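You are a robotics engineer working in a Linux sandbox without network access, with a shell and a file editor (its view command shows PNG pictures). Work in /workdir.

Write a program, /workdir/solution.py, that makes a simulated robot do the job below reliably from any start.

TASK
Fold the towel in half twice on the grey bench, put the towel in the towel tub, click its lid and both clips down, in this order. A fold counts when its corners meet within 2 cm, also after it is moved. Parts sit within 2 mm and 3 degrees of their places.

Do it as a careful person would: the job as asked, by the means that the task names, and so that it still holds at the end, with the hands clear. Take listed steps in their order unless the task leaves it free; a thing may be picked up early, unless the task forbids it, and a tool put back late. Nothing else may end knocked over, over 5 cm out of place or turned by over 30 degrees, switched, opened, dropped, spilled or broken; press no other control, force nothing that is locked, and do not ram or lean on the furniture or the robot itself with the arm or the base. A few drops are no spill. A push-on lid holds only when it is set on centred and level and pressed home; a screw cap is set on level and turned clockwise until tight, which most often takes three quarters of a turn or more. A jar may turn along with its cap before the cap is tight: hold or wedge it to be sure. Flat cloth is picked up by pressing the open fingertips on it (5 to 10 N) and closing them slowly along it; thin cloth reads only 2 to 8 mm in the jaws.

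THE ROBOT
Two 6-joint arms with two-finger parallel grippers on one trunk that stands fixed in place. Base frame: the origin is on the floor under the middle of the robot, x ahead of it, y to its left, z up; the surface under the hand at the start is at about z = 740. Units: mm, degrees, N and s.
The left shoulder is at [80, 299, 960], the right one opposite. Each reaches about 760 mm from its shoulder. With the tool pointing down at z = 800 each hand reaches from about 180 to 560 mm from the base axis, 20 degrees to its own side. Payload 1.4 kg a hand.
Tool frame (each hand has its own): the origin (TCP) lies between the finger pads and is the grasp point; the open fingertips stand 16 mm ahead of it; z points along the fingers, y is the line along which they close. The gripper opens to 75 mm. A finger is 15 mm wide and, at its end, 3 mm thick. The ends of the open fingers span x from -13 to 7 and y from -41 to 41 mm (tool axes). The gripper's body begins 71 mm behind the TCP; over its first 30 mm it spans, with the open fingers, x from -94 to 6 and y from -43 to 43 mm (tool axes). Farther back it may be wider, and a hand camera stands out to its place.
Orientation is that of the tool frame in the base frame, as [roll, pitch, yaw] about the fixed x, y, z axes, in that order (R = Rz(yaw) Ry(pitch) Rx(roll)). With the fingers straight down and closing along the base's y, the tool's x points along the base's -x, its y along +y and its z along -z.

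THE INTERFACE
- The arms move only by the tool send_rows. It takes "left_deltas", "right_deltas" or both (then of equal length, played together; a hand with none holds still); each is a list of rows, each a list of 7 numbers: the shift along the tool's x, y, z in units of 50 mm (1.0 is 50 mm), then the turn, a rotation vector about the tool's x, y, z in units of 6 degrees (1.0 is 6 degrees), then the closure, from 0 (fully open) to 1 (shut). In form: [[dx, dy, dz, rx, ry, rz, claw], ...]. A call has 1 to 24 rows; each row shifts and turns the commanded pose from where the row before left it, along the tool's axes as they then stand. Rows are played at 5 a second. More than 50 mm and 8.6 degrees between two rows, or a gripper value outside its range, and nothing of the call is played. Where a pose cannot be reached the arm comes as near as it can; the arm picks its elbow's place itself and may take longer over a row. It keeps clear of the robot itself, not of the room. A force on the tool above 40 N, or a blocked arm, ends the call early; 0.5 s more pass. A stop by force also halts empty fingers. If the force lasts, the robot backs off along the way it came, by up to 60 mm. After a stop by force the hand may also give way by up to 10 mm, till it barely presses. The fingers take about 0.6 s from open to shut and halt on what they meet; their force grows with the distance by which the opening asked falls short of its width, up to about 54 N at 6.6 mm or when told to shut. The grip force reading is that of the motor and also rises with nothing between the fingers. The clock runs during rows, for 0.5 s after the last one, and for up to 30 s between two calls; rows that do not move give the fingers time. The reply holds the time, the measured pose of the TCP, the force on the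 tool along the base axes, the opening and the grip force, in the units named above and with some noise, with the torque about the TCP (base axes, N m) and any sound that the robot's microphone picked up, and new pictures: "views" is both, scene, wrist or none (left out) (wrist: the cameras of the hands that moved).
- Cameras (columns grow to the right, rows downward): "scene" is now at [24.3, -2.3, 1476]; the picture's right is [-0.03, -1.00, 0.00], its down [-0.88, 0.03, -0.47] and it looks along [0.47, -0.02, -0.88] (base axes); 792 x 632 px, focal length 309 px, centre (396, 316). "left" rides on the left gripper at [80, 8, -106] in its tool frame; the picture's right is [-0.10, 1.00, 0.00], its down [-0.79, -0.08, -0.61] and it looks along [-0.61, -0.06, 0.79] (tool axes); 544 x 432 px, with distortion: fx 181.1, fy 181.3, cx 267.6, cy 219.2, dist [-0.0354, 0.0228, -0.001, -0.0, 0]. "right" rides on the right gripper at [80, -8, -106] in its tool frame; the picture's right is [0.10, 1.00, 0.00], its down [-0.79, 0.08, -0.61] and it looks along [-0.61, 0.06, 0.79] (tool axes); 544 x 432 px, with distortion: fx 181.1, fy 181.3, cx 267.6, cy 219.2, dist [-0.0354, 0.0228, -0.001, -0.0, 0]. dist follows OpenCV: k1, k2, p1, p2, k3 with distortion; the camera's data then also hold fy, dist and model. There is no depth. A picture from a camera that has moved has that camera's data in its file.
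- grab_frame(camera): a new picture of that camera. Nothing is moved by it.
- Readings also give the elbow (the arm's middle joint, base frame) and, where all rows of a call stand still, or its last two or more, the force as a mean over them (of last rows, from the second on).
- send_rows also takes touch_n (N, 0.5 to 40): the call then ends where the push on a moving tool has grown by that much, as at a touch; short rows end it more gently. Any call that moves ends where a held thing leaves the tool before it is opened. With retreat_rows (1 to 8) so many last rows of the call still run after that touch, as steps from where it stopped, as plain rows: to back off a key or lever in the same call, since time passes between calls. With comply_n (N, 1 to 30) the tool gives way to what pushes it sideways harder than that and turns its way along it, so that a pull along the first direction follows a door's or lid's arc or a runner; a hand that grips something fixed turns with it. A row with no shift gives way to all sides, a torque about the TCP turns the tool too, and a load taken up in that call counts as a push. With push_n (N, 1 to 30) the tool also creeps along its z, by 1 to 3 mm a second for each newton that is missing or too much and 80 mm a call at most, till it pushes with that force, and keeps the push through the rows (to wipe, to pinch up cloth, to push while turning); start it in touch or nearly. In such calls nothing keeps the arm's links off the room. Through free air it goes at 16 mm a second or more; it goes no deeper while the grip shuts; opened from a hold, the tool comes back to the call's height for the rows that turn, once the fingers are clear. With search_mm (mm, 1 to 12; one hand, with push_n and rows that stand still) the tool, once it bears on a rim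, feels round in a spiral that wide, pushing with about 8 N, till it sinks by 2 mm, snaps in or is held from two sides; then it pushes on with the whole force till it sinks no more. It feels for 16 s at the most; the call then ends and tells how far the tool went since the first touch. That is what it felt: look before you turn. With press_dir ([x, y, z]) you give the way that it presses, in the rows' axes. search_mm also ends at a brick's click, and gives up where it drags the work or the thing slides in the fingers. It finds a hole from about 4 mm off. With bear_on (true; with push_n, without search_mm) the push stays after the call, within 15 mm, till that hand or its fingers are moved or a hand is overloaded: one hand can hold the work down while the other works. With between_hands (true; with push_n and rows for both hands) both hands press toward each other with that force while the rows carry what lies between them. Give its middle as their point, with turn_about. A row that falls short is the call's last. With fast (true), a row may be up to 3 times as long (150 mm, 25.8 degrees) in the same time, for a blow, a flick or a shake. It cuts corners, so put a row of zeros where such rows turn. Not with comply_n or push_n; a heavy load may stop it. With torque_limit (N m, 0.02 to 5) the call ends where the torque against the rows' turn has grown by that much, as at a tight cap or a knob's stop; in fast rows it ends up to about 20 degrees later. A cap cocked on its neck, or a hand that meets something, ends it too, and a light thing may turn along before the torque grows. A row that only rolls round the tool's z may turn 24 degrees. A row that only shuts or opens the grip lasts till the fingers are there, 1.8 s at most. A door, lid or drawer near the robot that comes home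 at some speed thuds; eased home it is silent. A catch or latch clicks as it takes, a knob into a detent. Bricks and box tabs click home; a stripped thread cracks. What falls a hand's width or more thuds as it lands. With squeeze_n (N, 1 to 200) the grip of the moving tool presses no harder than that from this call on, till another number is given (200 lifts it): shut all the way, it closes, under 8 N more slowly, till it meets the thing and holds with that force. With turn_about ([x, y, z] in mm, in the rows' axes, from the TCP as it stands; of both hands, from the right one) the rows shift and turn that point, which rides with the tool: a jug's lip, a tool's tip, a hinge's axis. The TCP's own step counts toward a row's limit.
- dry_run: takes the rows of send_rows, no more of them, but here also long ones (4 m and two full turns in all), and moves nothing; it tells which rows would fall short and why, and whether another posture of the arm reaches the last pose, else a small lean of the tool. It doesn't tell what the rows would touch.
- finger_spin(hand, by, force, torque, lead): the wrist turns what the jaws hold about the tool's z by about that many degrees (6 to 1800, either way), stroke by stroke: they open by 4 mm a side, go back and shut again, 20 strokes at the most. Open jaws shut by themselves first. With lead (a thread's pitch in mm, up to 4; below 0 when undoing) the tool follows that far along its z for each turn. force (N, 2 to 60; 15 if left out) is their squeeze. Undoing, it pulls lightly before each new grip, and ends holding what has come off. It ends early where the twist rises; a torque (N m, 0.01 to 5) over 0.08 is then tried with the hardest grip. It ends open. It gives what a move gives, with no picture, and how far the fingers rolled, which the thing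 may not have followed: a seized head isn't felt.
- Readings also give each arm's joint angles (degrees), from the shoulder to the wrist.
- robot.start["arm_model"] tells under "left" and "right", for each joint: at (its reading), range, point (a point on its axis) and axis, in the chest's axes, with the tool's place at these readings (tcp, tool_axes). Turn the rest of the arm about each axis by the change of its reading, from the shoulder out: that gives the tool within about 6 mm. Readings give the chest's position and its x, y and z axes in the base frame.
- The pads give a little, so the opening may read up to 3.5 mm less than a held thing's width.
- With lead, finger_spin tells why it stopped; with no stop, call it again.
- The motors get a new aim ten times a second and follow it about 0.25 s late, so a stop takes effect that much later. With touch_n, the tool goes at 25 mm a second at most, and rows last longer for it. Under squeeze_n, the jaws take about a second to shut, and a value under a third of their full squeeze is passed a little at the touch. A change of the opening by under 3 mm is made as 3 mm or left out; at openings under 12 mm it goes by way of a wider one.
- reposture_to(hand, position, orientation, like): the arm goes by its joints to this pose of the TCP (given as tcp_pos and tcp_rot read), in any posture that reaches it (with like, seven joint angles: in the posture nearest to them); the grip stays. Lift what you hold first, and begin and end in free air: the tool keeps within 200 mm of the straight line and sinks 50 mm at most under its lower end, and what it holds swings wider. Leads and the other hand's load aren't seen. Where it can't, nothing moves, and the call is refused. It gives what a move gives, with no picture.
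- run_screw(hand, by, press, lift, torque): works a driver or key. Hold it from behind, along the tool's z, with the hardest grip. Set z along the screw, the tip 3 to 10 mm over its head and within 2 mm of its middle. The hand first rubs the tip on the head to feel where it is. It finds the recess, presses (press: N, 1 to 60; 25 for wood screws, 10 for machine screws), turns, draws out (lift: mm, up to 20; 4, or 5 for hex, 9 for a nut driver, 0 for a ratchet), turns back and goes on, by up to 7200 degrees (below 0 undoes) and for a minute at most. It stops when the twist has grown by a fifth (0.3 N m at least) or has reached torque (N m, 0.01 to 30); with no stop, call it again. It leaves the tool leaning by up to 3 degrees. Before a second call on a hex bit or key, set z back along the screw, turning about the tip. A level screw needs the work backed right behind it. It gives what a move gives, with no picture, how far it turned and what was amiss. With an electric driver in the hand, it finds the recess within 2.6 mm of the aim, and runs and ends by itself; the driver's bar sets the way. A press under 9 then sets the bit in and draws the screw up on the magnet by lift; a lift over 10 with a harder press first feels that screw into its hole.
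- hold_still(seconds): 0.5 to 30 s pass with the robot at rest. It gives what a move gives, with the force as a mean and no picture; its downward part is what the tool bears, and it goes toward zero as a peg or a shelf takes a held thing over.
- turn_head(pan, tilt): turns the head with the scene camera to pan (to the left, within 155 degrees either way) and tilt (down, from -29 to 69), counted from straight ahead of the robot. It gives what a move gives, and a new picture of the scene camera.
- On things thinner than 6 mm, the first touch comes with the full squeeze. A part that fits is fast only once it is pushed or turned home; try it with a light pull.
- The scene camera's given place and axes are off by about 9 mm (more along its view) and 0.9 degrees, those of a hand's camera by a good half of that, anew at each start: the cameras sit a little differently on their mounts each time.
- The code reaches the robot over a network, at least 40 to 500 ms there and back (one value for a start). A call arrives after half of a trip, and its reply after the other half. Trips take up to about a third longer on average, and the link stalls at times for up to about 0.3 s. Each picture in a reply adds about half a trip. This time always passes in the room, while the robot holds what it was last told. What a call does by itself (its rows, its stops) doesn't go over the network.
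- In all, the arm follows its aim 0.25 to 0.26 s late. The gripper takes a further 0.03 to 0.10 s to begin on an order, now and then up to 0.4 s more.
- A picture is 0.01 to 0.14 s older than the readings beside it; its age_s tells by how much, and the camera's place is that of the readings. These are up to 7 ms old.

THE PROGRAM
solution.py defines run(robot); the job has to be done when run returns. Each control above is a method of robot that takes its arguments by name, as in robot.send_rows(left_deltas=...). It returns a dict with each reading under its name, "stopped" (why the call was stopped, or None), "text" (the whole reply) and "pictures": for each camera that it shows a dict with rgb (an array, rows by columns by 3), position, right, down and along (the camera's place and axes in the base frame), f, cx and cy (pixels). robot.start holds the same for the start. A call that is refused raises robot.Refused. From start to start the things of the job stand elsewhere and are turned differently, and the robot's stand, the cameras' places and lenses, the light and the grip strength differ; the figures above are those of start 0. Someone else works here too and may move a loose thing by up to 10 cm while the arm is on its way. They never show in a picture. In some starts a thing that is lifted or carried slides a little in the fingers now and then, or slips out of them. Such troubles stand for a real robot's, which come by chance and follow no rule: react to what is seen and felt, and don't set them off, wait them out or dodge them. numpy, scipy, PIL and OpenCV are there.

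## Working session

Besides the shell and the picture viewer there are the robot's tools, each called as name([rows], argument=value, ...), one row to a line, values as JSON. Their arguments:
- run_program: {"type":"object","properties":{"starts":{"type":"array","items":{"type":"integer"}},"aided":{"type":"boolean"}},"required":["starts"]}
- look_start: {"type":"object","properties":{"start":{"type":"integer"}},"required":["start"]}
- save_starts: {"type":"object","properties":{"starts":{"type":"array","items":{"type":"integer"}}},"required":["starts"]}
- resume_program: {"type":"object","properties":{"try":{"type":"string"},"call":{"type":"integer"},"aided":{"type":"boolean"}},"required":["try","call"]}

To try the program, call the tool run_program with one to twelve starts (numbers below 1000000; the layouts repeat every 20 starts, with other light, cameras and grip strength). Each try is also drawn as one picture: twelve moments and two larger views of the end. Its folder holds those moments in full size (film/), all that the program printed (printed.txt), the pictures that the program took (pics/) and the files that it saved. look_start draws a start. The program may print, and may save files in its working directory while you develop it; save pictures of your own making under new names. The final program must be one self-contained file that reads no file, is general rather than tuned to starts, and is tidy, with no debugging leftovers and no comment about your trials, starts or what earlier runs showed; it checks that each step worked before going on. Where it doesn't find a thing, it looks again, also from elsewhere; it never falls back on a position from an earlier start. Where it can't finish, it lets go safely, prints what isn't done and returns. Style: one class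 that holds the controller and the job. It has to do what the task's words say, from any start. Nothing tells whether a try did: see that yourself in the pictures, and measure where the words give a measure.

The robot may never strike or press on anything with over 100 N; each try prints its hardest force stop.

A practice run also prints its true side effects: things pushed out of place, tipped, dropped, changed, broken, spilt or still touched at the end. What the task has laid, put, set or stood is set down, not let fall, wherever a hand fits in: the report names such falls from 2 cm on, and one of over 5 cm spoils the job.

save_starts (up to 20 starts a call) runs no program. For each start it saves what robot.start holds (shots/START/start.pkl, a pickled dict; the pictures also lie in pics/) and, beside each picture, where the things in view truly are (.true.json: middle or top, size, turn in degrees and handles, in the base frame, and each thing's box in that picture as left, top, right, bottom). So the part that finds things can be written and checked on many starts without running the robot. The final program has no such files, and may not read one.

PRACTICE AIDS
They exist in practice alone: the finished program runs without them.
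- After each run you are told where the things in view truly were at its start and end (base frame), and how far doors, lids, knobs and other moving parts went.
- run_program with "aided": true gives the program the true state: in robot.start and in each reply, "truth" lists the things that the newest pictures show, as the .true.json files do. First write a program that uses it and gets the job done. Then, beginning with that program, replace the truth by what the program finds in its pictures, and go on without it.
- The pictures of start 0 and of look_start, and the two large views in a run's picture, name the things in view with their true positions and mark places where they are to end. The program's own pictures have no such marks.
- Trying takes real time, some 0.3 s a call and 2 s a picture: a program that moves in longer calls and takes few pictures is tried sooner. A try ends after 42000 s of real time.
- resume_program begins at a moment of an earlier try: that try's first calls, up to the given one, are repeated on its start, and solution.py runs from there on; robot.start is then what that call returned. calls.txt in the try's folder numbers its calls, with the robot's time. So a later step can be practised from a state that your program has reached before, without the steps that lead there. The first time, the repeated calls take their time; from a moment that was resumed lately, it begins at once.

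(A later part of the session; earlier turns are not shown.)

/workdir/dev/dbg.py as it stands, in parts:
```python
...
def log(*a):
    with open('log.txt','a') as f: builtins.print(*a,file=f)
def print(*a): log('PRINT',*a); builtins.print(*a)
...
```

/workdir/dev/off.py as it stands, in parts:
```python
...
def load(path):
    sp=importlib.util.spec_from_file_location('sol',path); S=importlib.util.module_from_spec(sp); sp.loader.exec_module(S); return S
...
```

run_program(starts=[120,122,123,125,126,107,129,132,133,135,137,118], aided=true)

```text
start 120: the program ran to its end; ended at 260 s after 118 calls; force stops 0; side effects: none; picture: runs/034_start120/film.png
truly, at the start (base frame, mm): towel middle [389.0, -105.0, 742.0], its own corners [[247.0, -282.0, 743.0], [527.0, -281.0, 741.0], [538.0, 70.0, 741.0], [243.0, 71.0, 741.0]], 95% lying open; grey bench top [469.0, 350.0, 740.0], turned -90.0 degrees; towel tub top [608.0, 284.0, 744.0], turned -103.0 degrees; towel tub middle [608.0, 284.0, 769.0], turned -103.0 degrees; blue tub lid middle [340.0, 230.0, 758.0], turned 95.0 degrees; left tub clip middle [352.0, 98.0, 754.0], turned to 99.8 degrees (shut 0.0, open 100.0); crumpled t-shirt middle [372.0, 545.0, 770.0], its own corners (two of the hem, then the upper outer ends) [[295.0, 565.0, 742.0], [361.0, 516.0, 744.0], [360.0, 459.0, 741.0], [317.0, 634.0, 741.0]], the middle of its top edge [471.0, 520.0, 749.0], 18% lying open; right tub clip middle [328.0, 362.0, 754.0], turned to 99.8 degrees (shut 0.0, open 100.0); folded orange t-shirt middle [372.0, 835.0, 771.0], turned -89.0 degrees; folded orange t-shirt middle [381.0, 828.0, 750.0], turned -91.0 degrees
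truly, at the end (base frame, mm): grey bench top [469.0, 350.0, 740.0], turned -90.0 degrees; towel tub middle [607.0, 274.0, 769.0], turned -103.0 degrees; blue tub lid middle [607.0, 274.0, 808.0], turned 77.0 degrees; crumpled t-shirt middle [372.0, 545.0, 770.0], its own corners (two of the hem, then the upper outer ends) [[295.0, 565.0, 742.0], [361.0, 516.0, 744.0], [360.0, 459.0, 741.0], [317.0, 634.0, 741.0]], the middle of its top edge [471.0, 520.0, 749.0], 18% lying open; folded orange t-shirt middle [372.0, 835.0, 771.0], turned -89.0 degrees; folded orange t-shirt middle [381.0, 828.0, 750.0], turned -91.0 degrees; right tub clip middle [634.0, 392.0, 785.0], turned to -0.0 degrees (shut 0.0, open 100.0)
truly, parts that move: left tub clip turns from 0 (shut) to 100 (open) degrees: 99.8 at the start, -0 to 99.8 on the way, -0 at the end; right tub clip turns from 0 (shut) to 100 (open) degrees: 99.8 at the start, -0 to 99.8 on the way, -0 at the end
The towel lies folded in the tub, and the lid and both clips are down.

start 122: the program ran to its end; ended at 266 s after 115 calls; force stops 0; side effects: none; picture: runs/034_start122/film.png
truly, at the start (base frame, mm): towel middle [339.0, -205.0, 742.0], its own corners [[197.0, -382.0, 743.0], [477.0, -381.0, 741.0], [488.0, -30.0, 741.0], [193.0, -29.0, 741.0]], 95% lying open; grey bench top [419.0, 250.0, 740.0], turned -90.0 degrees; towel tub top [569.0, 120.0, 744.0], turned 92.0 degrees; towel tub middle [569.0, 120.0, 769.0], turned 92.0 degrees; blue tub lid middle [284.0, 181.0, 758.0], turned -87.0 degrees; right tub clip middle [290.0, 49.0, 754.0], turned to 99.9 degrees (shut 0.0, open 100.0); left tub clip middle [278.0, 313.0, 754.0], turned to 99.9 degrees (shut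 0.0, open 100.0); crumpled t-shirt middle [322.0, 445.0, 770.0], its own corners (two of the hem, then the upper outer ends) [[245.0, 465.0, 742.0], [311.0, 416.0, 744.0], [310.0, 359.0, 741.0], [267.0, 534.0, 741.0]], the middle of its top edge [421.0, 420.0, 749.0], 18% lying open
truly, at the end (base frame, mm): grey bench top [419.0, 250.0, 740.0], turned -90.0 degrees; towel tub middle [560.0, 113.0, 769.0], turned 92.0 degrees; blue tub lid middle [560.0, 113.0, 808.0], turned -88.0 degrees; crumpled t-shirt middle [322.0, 445.0, 770.0], its own corners (two of the hem, then the upper outer ends) [[245.0, 465.0, 742.0], [311.0, 416.0, 744.0], [310.0, 359.0, 741.0], [267.0, 534.0, 741.0]], the middle of its top edge [421.0, 420.0, 749.0], 18% lying open; folded orange t-shirt middle [322.0, 735.0, 771.0], turned -89.0 degrees; folded orange t-shirt middle [331.0, 728.0, 750.0], turned -91.0 degrees
truly, parts that move: right tub clip turns from 0 (shut) to 100 (open) degrees: 99.9 at the start, -0 to 99.9 on the way, -0 at the end; left tub clip turns from 0 (shut) to 100 (open) degrees: 99.9 at the start, -0 to 99.9 on the way, -0 at the end
The towel lies folded in the tub, and the lid and both clips are down.

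start 123: the program ran to its end; ended at 85 s after 38 calls; force stops 2, the hardest at 40 N; side effects: none; picture: runs/034_start123/film.png
truly, at the start (base frame, mm): towel middle [463.0, -212.0, 742.0], its own corners [[319.0, -388.0, 743.0], [600.0, -389.0, 741.0], [613.0, -38.0, 741.0], [318.0, -35.0, 741.0]], 95% lying open; grey bench top [519.0, 250.0, 740.0], turned -90.0 degrees; towel tub top [652.0, 154.0, 744.0], turned 69.0 degrees; towel tub middle [652.0, 154.0, 769.0], turned 69.0 degrees; blue tub lid middle [389.0, 155.0, 758.0], turned -90.0 degrees; left tub clip middle [389.0, 288.0, 754.0], turned to 99.9 degrees (shut 0.0, open 100.0); right tub clip middle [389.0, 22.0, 754.0], turned to 99.9 degrees (shut 0.0, open 100.0); crumpled t-shirt middle [422.0, 445.0, 770.0], its own corners (two of the hem, then the upper outer ends) [[345.0, 465.0, 742.0], [411.0, 416.0, 744.0], [410.0, 359.0, 741.0], [367.0, 534.0, 741.0]], the middle of its top edge [521.0, 420.0, 749.0], 18% lying open
truly, at the end (base frame, mm): towel middle [454.0, -216.0, 741.0], its own corners [[294.0, -381.0, 743.0], [585.0, -405.0, 741.0], [618.0, -54.0, 741.0], [326.0, -25.0, 741.0]], 100% lying open; towel tub top [652.0, 154.0, 744.0], turned 69.0 degrees; towel tub middle [652.0, 154.0, 769.0], turned 69.0 degrees; blue tub lid middle [389.0, 155.0, 758.0], turned -90.0 degrees; right tub clip middle [389.0, 22.0, 754.0], turned to 99.9 degrees (shut 0.0, open 100.0); left tub clip middle [389.0, 288.0, 754.0], turned to 99.9 degrees (shut 0.0, open 100.0); mailer leaflet middle [668.0, -110.0, 503.0], turned -90.0 degrees
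truly, parts that move: left tub clip turns from 0 (shut) to 100 (open) degrees: 99.9 at the start, 99.9 to 99.9 on the way, 99.9 at the end; right tub clip turns from 0 (shut) to 100 (open) degrees: 99.9 at the start, 99.9 to 99.9 on the way, 99.9 at the end
Stopped: the arm was stopped: stopped in row 8 (left hand): the force on the tool passed its limit at 40 N (the readings are from after the stop); the commanded pose is now the measured one. Not done: fold the towel once, fold it again, put it in the tub, click the lid on, click both clips down, slide the tub back.
The left hand could not be taken away: the arm was stopped: stopped in row 8 (left hand): the force on the tool passed its limit at 40 N (the readings are from after the stop); the commanded pose is now the measured one

start 125: the program ran to its end; ended at 356 s after 126 calls; force stops 0; side effects: none; picture: runs/034_start125/film.png
truly, at the start (base frame, mm): towel middle [407.0, -41.0, 742.0], its own corners [[253.0, -208.0, 743.0], [532.0, -227.0, 741.0], [568.0, 123.0, 741.0], [273.0, 145.0, 741.0]], 94% lying open; grey bench top [519.0, 400.0, 740.0], turned -90.0 degrees; towel tub top [672.0, 378.0, 744.0], turned -8.0 degrees; towel tub middle [672.0, 378.0, 769.0], turned -8.0 degrees; blue tub lid middle [380.0, 329.0, 758.0], turned -95.0 degrees; right tub clip middle [369.0, 197.0, 754.0], turned to 99.9 degrees (shut 0.0, open 100.0); left tub clip middle [391.0, 461.0, 754.0], turned to 99.9 degrees (shut 0.0, open 100.0); crumpled t-shirt middle [422.0, 595.0, 770.0], its own corners (two of the hem, then the upper outer ends) [[345.0, 615.0, 742.0], [411.0, 566.0, 744.0], [410.0, 509.0, 741.0], [367.0, 684.0, 741.0]], the middle of its top edge [521.0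, 570.0, 749.0], 18% lying open
truly, at the end (base frame, mm): grey bench top [519.0, 400.0, 740.0], turned -90.0 degrees; towel tub middle [666.0, 371.0, 769.0], turned -9.0 degrees; blue tub lid middle [666.0, 371.0, 808.0], turned -9.0 degrees; crumpled t-shirt middle [422.0, 595.0, 770.0], its own corners (two of the hem, then the upper outer ends) [[345.0, 615.0, 742.0], [411.0, 566.0, 744.0], [410.0, 509.0, 741.0], [367.0, 684.0, 741.0]], the middle of its top edge [521.0, 570.0, 749.0], 18% lying open; left tub clip middle [547.0, 389.0, 785.0], turned to -0.0 degrees (shut 0.0, open 100.0); folded orange t-shirt middle [422.0, 885.0, 771.0], turned -89.0 degrees; folded orange t-shirt middle [431.0, 878.0, 750.0], turned -91.0 degrees
truly, parts that move: right tub clip turns from 0 (shut) to 100 (open) degrees: 99.9 at the start, -0 to 99.9 on the way, -0 at the end; left tub clip turns from 0 (shut) to 100 (open) degrees: 99.9 at the start, -0 to 99.9 on the way, -0 at the end; mailer right front ear turns from 90 (shut) to 0 (open) degrees: -0 at the start, -0 to -0 on the way, -0 at the end; mailer front wall turns from 90 (shut) to 0 (open) degrees: 0 at the start, 0 to 0 on the way, 0 at the end
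The towel lies folded in the tub, and the lid and both clips are down.

start 126: the program ran to its end; ended at 266 s after 112 calls; force stops 0; side effects: none; picture: runs/034_start126/film.png
truly, at the start (base frame, mm): towel middle [389.0, -155.0, 742.0], its own corners [[247.0, -332.0, 743.0], [527.0, -331.0, 741.0], [538.0, 20.0, 741.0], [243.0, 21.0, 741.0]], 95% lying open; grey bench top [469.0, 300.0, 740.0], turned -90.0 degrees; towel tub top [614.0, 160.0, 744.0], turned 168.0 degrees; towel tub middle [614.0, 160.0, 769.0], turned 168.0 degrees; blue tub lid middle [332.0, 173.0, 758.0], turned -92.0 degrees; crumpled t-shirt middle [372.0, 495.0, 770.0], its own corners (two of the hem, then the upper outer ends) [[295.0, 515.0, 742.0], [361.0, 466.0, 744.0], [360.0, 409.0, 741.0], [317.0, 584.0, 741.0]], the middle of its top edge [471.0, 470.0, 749.0], 18% lying open; right tub clip middle [327.0, 40.0, 754.0], turned to 99.9 degrees (shut 0.0, open 100.0); left tub clip middle [337.0, 305.0, 754.0], turned to 99.9 degrees (shut 0.0, open 100.0); folded orange t-shirt middle [372.0, 785.0, 771.0], turned -89.0 degrees; folded orange t-shirt middle [381.0, 778.0, 750.0], turned -91.0 degrees
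truly, at the end (base frame, mm): grey bench top [469.0, 300.0, 740.0], turned -90.0 degrees; towel tub middle [600.0, 146.0, 769.0], turned 168.0 degrees; blue tub lid middle [600.0, 146.0, 808.0], turned -12.0 degrees; crumpled t-shirt middle [372.0, 495.0, 770.0], its own corners (two of the hem, then the upper outer ends) [[295.0, 515.0, 742.0], [361.0, 466.0, 744.0], [360.0, 409.0, 741.0], [317.0, 584.0, 741.0]], the middle of its top edge [471.0, 470.0, 749.0], 18% lying open; folded orange t-shirt middle [372.0, 785.0, 771.0], turned -89.0 degrees; folded orange t-shirt middle [381.0, 778.0, 750.0], turned -91.0 degrees
truly, parts that move: right tub clip turns from 0 (shut) to 100 (open) degrees: 99.9 at the start, -0 to 99.9 on the way, -0 at the end; left tub clip turns from 0 (shut) to 100 (open) degrees: 99.9 at the start, -0 to 99.9 on the way, -0 at the end
The towel lies folded in the tub, and the lid and both clips are down.

start 107: the program ran to its end; ended at 348 s after 143 calls; force stops 0; side effects: none; picture: runs/034_start107/film.png
truly, at the start (base frame, mm): towel middle [389.0, -155.0, 742.0], its own corners [[247.0, -332.0, 743.0], [527.0, -331.0, 741.0], [538.0, 20.0, 741.0], [243.0, 21.0, 741.0]], 95% lying open; grey bench top [469.0, 300.0, 740.0], turned -90.0 degrees; towel tub top [595.0, 138.0, 744.0], turned -3.0 degrees; towel tub middle [595.0, 138.0, 769.0], turned -3.0 degrees; blue tub lid middle [339.0, 156.0, 758.0], turned -94.0 degrees; right tub clip middle [331.0, 24.0, 754.0], turned to 99.9 degrees (shut 0.0, open 100.0); left tub clip middle [347.0, 289.0, 754.0], turned to 99.9 degrees (shut 0.0, open 100.0); crumpled t-shirt middle [372.0, 495.0, 770.0], its own corners (two of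 the hem, then the upper outer ends) [[295.0, 515.0, 742.0], [361.0, 466.0, 744.0], [360.0, 409.0, 741.0], [317.0, 584.0, 741.0]], the middle of its top edge [471.0, 470.0, 749.0], 18% lying open
truly, at the end (base frame, mm): grey bench top [469.0, 300.0, 740.0], turned -90.0 degrees; towel tub middle [571.0, 148.0, 769.0], turned -2.0 degrees; blue tub lid middle [571.0, 148.0, 808.0], turned -2.0 degrees; crumpled t-shirt middle [372.0, 495.0, 770.0], its own corners (two of the hem, then the upper outer ends) [[295.0, 515.0, 742.0], [361.0, 466.0, 744.0], [360.0, 409.0, 741.0], [317.0, 584.0, 741.0]], the middle of its top edge [471.0, 470.0, 749.0], 18% lying open; folded orange t-shirt middle [372.0, 785.0, 771.0], turned -89.0 degrees; folded orange t-shirt middle [381.0, 778.0, 750.0], turned -91.0 degrees
truly, parts that move: right tub clip turns from 0 (shut) to 100 (open) degrees: 99.9 at the start, -0 to 99.9 on the way, -0 at the end; left tub clip turns from 0 (shut) to 100 (open) degrees: 99.9 at the start, -0 to 99.9 on the way, -0 at the end
The towel lies folded in the tub, and the lid and both clips are down.

start 129: the program ran to its end; ended at 286 s after 126 calls; force stops 0; side effects: none; picture: runs/034_start129/film.png
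truly, at the start (base frame, mm): towel middle [477.0, -39.0, 742.0], its own corners [[327.0, -210.0, 743.0], [607.0, -221.0, 741.0], [634.0, 129.0, 741.0], [339.0, 143.0, 741.0]], 94% lying open; grey bench top [519.0, 400.0, 740.0], turned -90.0 degrees; towel tub top [657.0, 331.0, 744.0], turned -100.0 degrees; towel tub middle [657.0, 331.0, 769.0], turned -100.0 degrees; blue tub lid middle [384.0, 353.0, 758.0], turned -88.0 degrees; right tub clip middle [388.0, 221.0, 754.0], turned to 99.9 degrees (shut 0.0, open 100.0); left tub clip middle [380.0, 486.0, 754.0], turned to 99.9 degrees (shut 0.0, open 100.0); crumpled t-shirt middle [422.0, 595.0, 770.0], its own corners (two of the hem, then the upper outer ends) [[345.0, 615.0, 742.0], [411.0, 566.0, 744.0], [410.0, 509.0, 741.0], [367.0, 684.0, 741.0]], the middle of its top edge [521.0, 570.0, 749.0], 18% lying open
truly, at the end (base frame, mm): grey bench top [519.0, 400.0, 740.0], turned -90.0 degrees; towel tub middle [658.0, 317.0, 769.0], turned -102.0 degrees; blue tub lid middle [658.0, 317.0, 808.0], turned -101.0 degrees; crumpled t-shirt middle [422.0, 595.0, 770.0], its own corners (two of the hem, then the upper outer ends) [[345.0, 615.0, 742.0], [411.0, 566.0, 744.0], [410.0, 509.0, 741.0], [367.0, 684.0, 741.0]], the middle of its top edge [521.0, 570.0, 749.0], 18% lying open; folded orange t-shirt middle [422.0, 885.0, 771.0], turned -89.0 degrees; folded orange t-shirt middle [431.0, 878.0, 750.0], turned -91.0 degrees
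truly, parts that move: right tub clip turns from 0 (shut) to 100 (open) degrees: 99.9 at the start, -0 to 99.9 on the way, -0 at the end; left tub clip turns from 0 (shut) to 100 (open) degrees: 99.9 at the start, 0 to 99.9 on the way, -0 at the end; mailer front wall turns from 90 (shut) to 0 (open) degrees: 0 at the start, 0 to 0 on the way, 0 at the end
The towel lies folded in the tub, and the lid and both clips are down.

start 132: the program ran to its end; ended at 323 s after 145 calls; force stops 0; side effects: none; picture: runs/034_start132/film.png
truly, at the start (base frame, mm): towel middle [360.0, -105.0, 742.0], its own corners [[204.0, -270.0, 743.0], [483.0, -292.0, 741.0], [522.0, 57.0, 741.0], [228.0, 82.0, 741.0]], 94% lying open; grey bench top [469.0, 350.0, 740.0], turned -90.0 degrees; towel tub top [602.0, 313.0, 744.0], turned -81.0 degrees; towel tub middle [602.0, 313.0, 769.0], turned -81.0 degrees; blue tub lid middle [350.0, 229.0, 758.0], turned -92.0 degrees; crumpled t-shirt middle [372.0, 545.0, 770.0], its own corners (two of the hem, then the upper outer ends) [[295.0, 565.0, 742.0], [361.0, 516.0, 744.0], [360.0, 459.0, 741.0], [317.0, 634.0, 741.0]], the middle of its top edge [471.0, 520.0, 749.0], 18% lying open; right tub clip middle [345.0, 97.0, 754.0], turned to 99.9 degrees (shut 0.0, open 100.0); left tub clip middle [355.0, 362.0, 754.0], turned to 99.9 degrees (shut 0.0, open 100.0); folded orange t-shirt middle [372.0, 835.0, 771.0], turned -89.0 degrees; folded orange t-shirt middle [381.0, 828.0, 750.0], turned -91.0 degrees
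truly, at the end (base frame, mm): grey bench top [469.0, 350.0, 740.0], turned -90.0 degrees; towel tub middle [591.0, 313.0, 769.0], turned -81.0 degrees; blue tub lid middle [591.0, 313.0, 808.0], turned -81.0 degrees; crumpled t-shirt middle [372.0, 545.0, 770.0], its own corners (two of the hem, then the upper outer ends) [[295.0, 565.0, 742.0], [361.0, 516.0, 744.0], [360.0, 459.0, 741.0], [317.0, 634.0, 741.0]], the middle of its top edge [471.0, 520.0, 749.0], 18% lying open; folded orange t-shirt middle [372.0, 835.0, 771.0], turned -89.0 degrees; folded orange t-shirt middle [381.0, 828.0, 750.0], turned -91.0 degrees; left tub clip middle [571.0, 432.0, 785.0], turned to -0.0 degrees (shut 0.0, open 100.0)
truly, parts that move: right tub clip turns from 0 (shut) to 100 (open) degrees: 99.9 at the start, -0 to 99.9 on the way, -0 at the end; left tub clip turns from 0 (shut) to 100 (open) degrees: 99.9 at the start, -0 to 99.9 on the way, -0 at the end
The towel lies folded in the tub, and the lid and both clips are down.

start 133: the program ran to its end; ended at 328 s after 131 calls; force stops 0; side effects: none; picture: runs/034_start133/film.png
truly, at the start (base frame, mm): towel middle [405.0, -31.0, 742.0], its own corners [[252.0, -199.0, 743.0], [532.0, -215.0, 741.0], [564.0, 135.0, 741.0], [270.0, 153.0, 741.0]], 94% lying open; grey bench top [519.0, 400.0, 740.0], turned -90.0 degrees; towel tub top [643.0, 328.0, 744.0], turned -7.0 degrees; towel tub middle [643.0, 328.0, 769.0], turned -7.0 degrees; blue tub lid middle [387.0, 296.0, 758.0], turned -92.0 degrees; right tub clip middle [382.0, 163.0, 754.0], turned to 99.9 degrees (shut 0.0, open 100.0); left tub clip middle [392.0, 428.0, 754.0], turned to 99.9 degrees (shut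 0.0, open 100.0); crumpled t-shirt middle [422.0, 595.0, 770.0], its own corners (two of the hem, then the upper outer ends) [[345.0, 615.0, 742.0], [411.0, 566.0, 744.0], [410.0, 509.0, 741.0], [367.0, 684.0, 741.0]], the middle of its top edge [521.0, 570.0, 749.0], 18% lying open
truly, at the end (base frame, mm): grey bench top [519.0, 400.0, 740.0], turned -90.0 degrees; towel tub middle [625.0, 332.0, 769.0], turned -6.0 degrees; blue tub lid middle [625.0, 332.0, 808.0], turned -6.0 degrees; crumpled t-shirt middle [422.0, 595.0, 770.0], its own corners (two of the hem, then the upper outer ends) [[345.0, 615.0, 742.0], [411.0, 566.0, 744.0], [410.0, 509.0, 741.0], [367.0, 684.0, 741.0]], the middle of its top edge [521.0, 570.0, 749.0], 18% lying open; left tub clip middle [505.0, 344.0, 785.0], turned to -0.0 degrees (shut 0.0, open 100.0); folded orange t-shirt middle [422.0, 885.0, 771.0], turned -89.0 degrees; folded orange t-shirt middle [431.0, 878.0, 750.0], turned -91.0 degrees
truly, parts that move: right tub clip turns from 0 (shut) to 100 (open) degrees: 99.9 at the start, -0 to 99.9 on the way, -0 at the end; left tub clip turns from 0 (shut) to 100 (open) degrees: 99.9 at the start, -0 to 99.9 on the way, -0 at the end; mailer front wall turns from 90 (shut) to 0 (open) degrees: 0 at the start, 0 to 0 on the way, 0 at the end
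The towel lies folded in the tub, and the lid and both clips are down.

start 135: the program ran to its end; ended at 306 s after 127 calls; force stops 0; side effects: none; picture: runs/034_start135/film.png
truly, at the start (base frame, mm): towel middle [518.0, -155.0, 742.0], its own corners [[375.0, -332.0, 743.0], [656.0, -332.0, 741.0], [667.0, 20.0, 741.0], [372.0, 21.0, 741.0]], 94% lying open; grey bench top [569.0, 300.0, 740.0], turned -90.0 degrees; towel tub top [696.0, 251.0, 744.0], turned 6.0 degrees; towel tub middle [696.0, 251.0, 769.0], turned 6.0 degrees; blue tub lid middle [429.0, 185.0, 758.0], turned -84.0 degrees; right tub clip middle [442.0, 53.0, 754.0], turned to 99.9 degrees (shut 0.0, open 100.0); crumpled t-shirt middle [472.0, 495.0, 770.0], its own corners (two of the hem, then the upper outer ends) [[395.0, 515.0, 742.0], [461.0, 466.0, 744.0], [460.0, 409.0, 741.0], [417.0, 584.0, 741.0]], the middle of its top edge [571.0, 470.0, 749.0], 18% lying open; left tub clip middle [416.0, 316.0, 754.0], turned to 99.9 degrees (shut 0.0, open 100.0); folded orange t-shirt middle [472.0, 785.0, 771.0], turned -89.0 degrees
truly, at the end (base frame, mm): grey bench top [569.0, 300.0, 740.0], turned -90.0 degrees; towel tub middle [683.0, 245.0, 769.0], turned 6.0 degrees; blue tub lid middle [683.0, 245.0, 808.0], turned 6.0 degrees; crumpled t-shirt middle [472.0, 495.0, 770.0], its own corners (two of the hem, then the upper outer ends) [[395.0, 515.0, 742.0], [461.0, 466.0, 744.0], [460.0, 409.0, 741.0], [417.0, 584.0, 741.0]], the middle of its top edge [571.0, 470.0, 749.0], 18% lying open; folded orange t-shirt middle [472.0, 785.0, 771.0], turned -89.0 degrees; folded orange t-shirt middle [481.0, 778.0, 750.0], turned -91.0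 degrees
truly, parts that move: right tub clip turns from 0 (shut) to 100 (open) degrees: 99.9 at the start, -0 to 99.9 on the way, -0 at the end; left tub clip turns from 0 (shut) to 100 (open) degrees: 99.9 at the start, -0 to 99.9 on the way, -0 at the end; mailer right front ear turns from 90 (shut) to 0 (open) degrees: -0 at the start, -0 to -0 on the way, -0 at the end; mailer front wall turns from 90 (shut) to 0 (open) degrees: 0 at the start, 0 to 0 on the way, 0 at the end
The towel lies folded in the tub, and the lid and both clips are down.

start 137: the program ran to its end; ended at 270 s after 118 calls; force stops 0; side effects: none; picture: runs/034_start137/film.png
truly, at the start (base frame, mm): towel middle [428.0, -167.0, 742.0], its own corners [[268.0, -328.0, 743.0], [547.0, -357.0, 741.0], [594.0, -9.0, 741.0], [301.0, 23.0, 741.0]], 94% lying open; grey bench top [469.0, 250.0, 740.0], turned -90.0 degrees; towel tub top [607.0, 186.0, 744.0], turned -84.0 degrees; towel tub middle [607.0, 186.0, 769.0], turned -84.0 degrees; blue tub lid middle [346.0, 156.0, 758.0], turned -89.0 degrees; right tub clip middle [349.0, 23.0, 754.0], turned to 99.9 degrees (shut 0.0, open 100.0); left tub clip middle [343.0, 288.0, 754.0], turned to 99.9 degrees (shut 0.0, open 100.0); crumpled t-shirt middle [372.0, 445.0, 770.0], its own corners (two of the hem, then the upper outer ends) [[295.0, 465.0, 742.0], [361.0, 416.0, 744.0], [360.0, 359.0, 741.0], [317.0, 534.0, 741.0]], the middle of its top edge [471.0, 420.0, 749.0], 18% lying open
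truly, at the end (base frame, mm): grey bench top [469.0, 250.0, 740.0], turned -90.0 degrees; towel tub middle [601.0, 183.0, 769.0], turned -85.0 degrees; blue tub lid middle [601.0, 183.0, 808.0], turned -85.0 degrees; crumpled t-shirt middle [372.0, 445.0, 770.0], its own corners (two of the hem, then the upper outer ends) [[295.0, 465.0, 742.0], [361.0, 416.0, 744.0], [360.0, 359.0, 741.0], [317.0, 534.0, 741.0]], the middle of its top edge [471.0, 420.0, 749.0], 18% lying open; folded orange t-shirt middle [372.0, 735.0, 771.0], turned -89.0 degrees; folded orange t-shirt middle [381.0, 728.0, 750.0], turned -91.0 degrees
truly, parts that move: right tub clip turns from 0 (shut) to 100 (open) degrees: 99.9 at the start, 0 to 99.9 on the way, -0 at the end; left tub clip turns from 0 (shut) to 100 (open) degrees: 99.9 at the start, -0 to 99.9 on the way, -0 at the end
The towel lies folded in the tub, and the lid and both clips are down.

start 118: the program ran to its end; ended at 299 s after 132 calls; force stops 0; side effects: none; picture: runs/034_start118/film.png
truly, at the start (base frame, mm): towel middle [460.0, -4.0, 742.0], its own corners [[305.0, -170.0, 743.0], [585.0, -190.0, 741.0], [621.0, 160.0, 741.0], [327.0, 182.0, 741.0]], 94% lying open; grey bench top [519.0, 450.0, 740.0], turned -90.0 degrees; towel tub top [646.0, 409.0, 744.0], turned -101.0 degrees; towel tub middle [646.0, 409.0, 769.0], turned -101.0 degrees; blue tub lid middle [390.0, 349.0, 758.0], turned -89.0 degrees; left tub clip middle [388.0, 482.0, 754.0], turned to 99.9 degrees (shut 0.0, open 100.0); right tub clip middle [392.0, 216.0, 754.0], turned to 99.9 degrees (shut 0.0, open 100.0); crumpled t-shirt middle [422.0, 645.0, 770.0], its own corners (two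 of the hem, then the upper outer ends) [[345.0, 665.0, 742.0], [411.0, 616.0, 744.0], [410.0, 559.0, 741.0], [367.0, 734.0, 741.0]], the middle of its top edge [521.0, 620.0, 749.0], 18% lying open
truly, at the end (base frame, mm): grey bench top [519.0, 450.0, 740.0], turned -90.0 degrees; towel tub middle [645.0, 403.0, 769.0], turned -101.0 degrees; blue tub lid middle [645.0, 403.0, 808.0], turned -101.0 degrees; crumpled t-shirt middle [422.0, 645.0, 770.0], its own corners (two of the hem, then the upper outer ends) [[345.0, 665.0, 742.0], [411.0, 616.0, 744.0], [410.0, 559.0, 741.0], [367.0, 734.0, 741.0]], the middle of its top edge [521.0, 620.0, 749.0], 18% lying open
truly, parts that move: left tub clip turns from 0 (shut) to 100 (open) degrees: 99.9 at the start, -0 to 99.9 on the way, -0 at the end; right tub clip turns from 0 (shut) to 100 (open) degrees: 99.9 at the start, -0 to 99.9 on the way, -0 at the end; mailer front wall turns from 90 (shut) to 0 (open) degrees: 0 at the start, 0 to 0 on the way, 0 at the end
The towel lies folded in the tub, and the lid and both clips are down.
```

```bash
cd /workdir/dev; cp core.py core_034.py; cp job.py job_034.py; cat > n2.py <<'E'
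# new second fold: spreads and offsets of the upper half (ahead = toward the corners, out = toward the hems)
import sys,re,glob,pickle,numpy as np
from scipy.spatial.distance import pdist
print('start lie | F1 | folded spread (side out) | turned | in tub | end | grips z/opening | slides')
for b in sys.argv[1:]:
  for d in sorted(glob.glob(f'/workdir/runs/{b}_start*'),key=lambda d:int(d.split('start')[1])):
    s=int(d.split('start')[1]); L=pickle.load(open(d+'/log.pkl','rb'))[0]; txt=open(d+'/log.txt').read()
    def T(i,n='towel'): return next(x for _,_,r in L[i::-1] for x in r.get('truth') or [] if x['name']==n)
    def I(n): return [int(m) for m in re.findall(r'#(\d+) t\d+ r\d+ %s '%n,txt)]
    if not I('second_fold'): print(s,'-'); continue
    along=s%20 in(5,6,7,8,11,13,14,15); c=np.array(T(I('first_fold')[-1])['own_corners']); k=I('second_fold')[-1]
    o='%4d %s | %2d %2d'%(s,'xa'[along],np.linalg.norm(c[0]-c[1]),np.linalg.norm(c[2]-c[3]))
    for i,M in zip([k,*[i for i in I('slide_folded') if i>k][-1:],*I('lay_packet')[-1:]],(((-1,0),(0,1)),((1,0),(0,-1)),((0,1),(-1,0)) if along else ((1,0),(0,-1)))):
        c=np.array(T(i)['own_corners']); h=np.array(M)@(c[0]+c[1]-c[2]-c[3])[:2]/2; o+=' | %2d (%3.0f %3.0f)'%(pdist(c).max(),*h)
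    t=T(len(L)-1); o+=' | %2d top %d'%(pdist(np.array(t['own_corners'])).max(),t['top_z']-740)
    o+=' | '+' '.join('%.0f/%s'%(float(z),w) for z,w in re.findall(r'take_hems +r\(\S+ \S+ (\S+)\) e\d+ o(\S+)',txt) if float(w)<20 and float(z)<17)
    print(o,'|',sum(i<k for i in I('slide_folded'))//2,sum(i>k for i in I('slide_folded'))//2,'pinches',len(re.findall(r'see_pinch \(left \(.*\) \d\.\d',txt)))
E
python3 n2.py 034; cut -c1-190 ../runs/034_start123/log.txt | grep -v "refine" | tail -22
```

```text
start lie | F1 | folded spread (side out) | turned | in tub | end | grips z/opening | slides
 107 a |  6  8 | 16 ( -3  -6) | 19 ( -4  -4) | 16 ( -7  10) | 15 top 21 | 9/3.1 8/5.5 | 0 2 pinches 2
 118 x |  9 11 | 23 (  6  -9) | 26 (  6  -8) | 28 (  8 -16) | 28 top 25 | 3/2.8 5/4.5 | 2 2 pinches 1
 120 x |  9  5 | 16 ( -4   2) | 20 ( -4   4) | 16 ( -2  -6) | 17 top 19 | 7/3.2 6/5.5 | 1 2 pinches 1
 122 x |  7  9 |  8 (  2   2) | 11 (  1   3) | 15 (  4  -4) | 15 top 21 | 10/2.9 10/4.9 | 1 1 pinches 1
123 -
 125 a |  8 10 | 17 ( -1  -8) | 19 ( -1  -7) | 11 ( -3   4) | 11 top 21 | 4/3.0 5/4.8 | 3 1 pinches 1
 126 a |  6  5 |  8 ( -3  -2) | 12 ( -4  -1) | 10 ( -6   4) | 10 top 18 | 10/3.0 10/5.1 | 0 1 pinches 1
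 129 x |  9 10 | 17 ( -0  -6) | 19 ( -1  -4) | 25 (  1 -13) | 24 top 22 | 4/2.6 3/2.9 6/4.5 | 1 1 pinches 1
 132 x |  6  7 | 10 (  0  -1) | 10 (  0  -0) | 18 (  2  -6) | 17 top 21 | 4/2.9 5/4.1 | 1 1 pinches 3
 133 a |  5  6 | 15 ( -2  -8) | 14 ( -2  -6) |  6 ( -3   0) |  6 top 19 | 3/2.9 7/4.7 | 3 2 pinches 1
 135 a |  9  7 | 23 ( -2 -16) | 25 ( -4 -14) | 13 ( -2  -3) | 11 top 22 | 5/3.0 7/5.5 | 3 1 pinches 1
 137 x |  7  8 | 13 (  2  -4) | 15 (  2  -3) | 25 (  8 -14) | 26 top 21 | 6/3.1 6/4.8 | 2 1 pinches 1
#21 t52 r524 release  l(413 -74 49) e3 o54.7 r(413 -350 50) e2 o55.3 | d 288 291 356 354 x460 c0(252 -380 743) c3(286 -25.0 741) top 750
#22 t54 r528 hover  l(417 -74 54) e4 o39.7 r(423 -350 52) e1 o40.3 | 
    see_side (left 286)
    see_side (right 291)
#25 t59 r540 drag_towel  l(384 66 110) e2 o39.7 r(536 -158 74) e3 o75.0 | 
#26 t63 r561 drag_towel  r(564 -162 26.6) e5 o75.0 | d 291 292 353 355 x460 c0(280 -371 743) c3(328 -21.0 741) top 748
#27 t65 r565 drag_towel  r(403 -354 70) e2 o75.0 | 
#28 t69 r574 hover  l(439 -74 35) e17 o39.7 r(406 -353 52) e2 o40.0 | 
    see_side (left 293)
    see_side (right 290)
#31 t72 r597 press  l(476 -97 18.2) e21 o39.5 r(435 -349 1.9) e1 o39.9 | 
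    see_side (left 287)
    see_pinch (left (160 127 -5.8) 40)
    see_side (right 294)
    see_pinch (right (149 145 5.2) 40)
   >> 34 ['stopped in row 8 (left hand): the force on the tool passed its limit at 40 N (the readings are from after the stop); the commanded pose is now the mea']
PRINT Stopped: the arm was stopped: stopped in row 8 (left hand): the force on the tool passed its limit at 40 N (the readings are from after the stop); the commanded pose is now the measure
   >> 35 ['stopped in row 8 (left hand): the force on the tool passed its limit at 40 N (the readings are from after the stop); the commanded pose is now the mea']
PRINT The left hand could not be taken away: the arm was stopped: stopped in row 8 (left hand): the force on the tool passed its limit at 40 N (the readings are from after the stop); the com
#36 t80 r646 release  r(433 -350 79) e3 o75.0 | d 291 293 357 352 x460 c0(294 -381 743) c3(326 -25.0 741) top 747
#37 t85 r658 park  r(259 -560 240) e1 o75.0 | 
END d 291 293 357 352 x460 c0(294 -381 743) c3(326 -25.0 741) top 747 tub(652 154 769 69 0) lid(389 155 750 -90 0) clips 100 100
```

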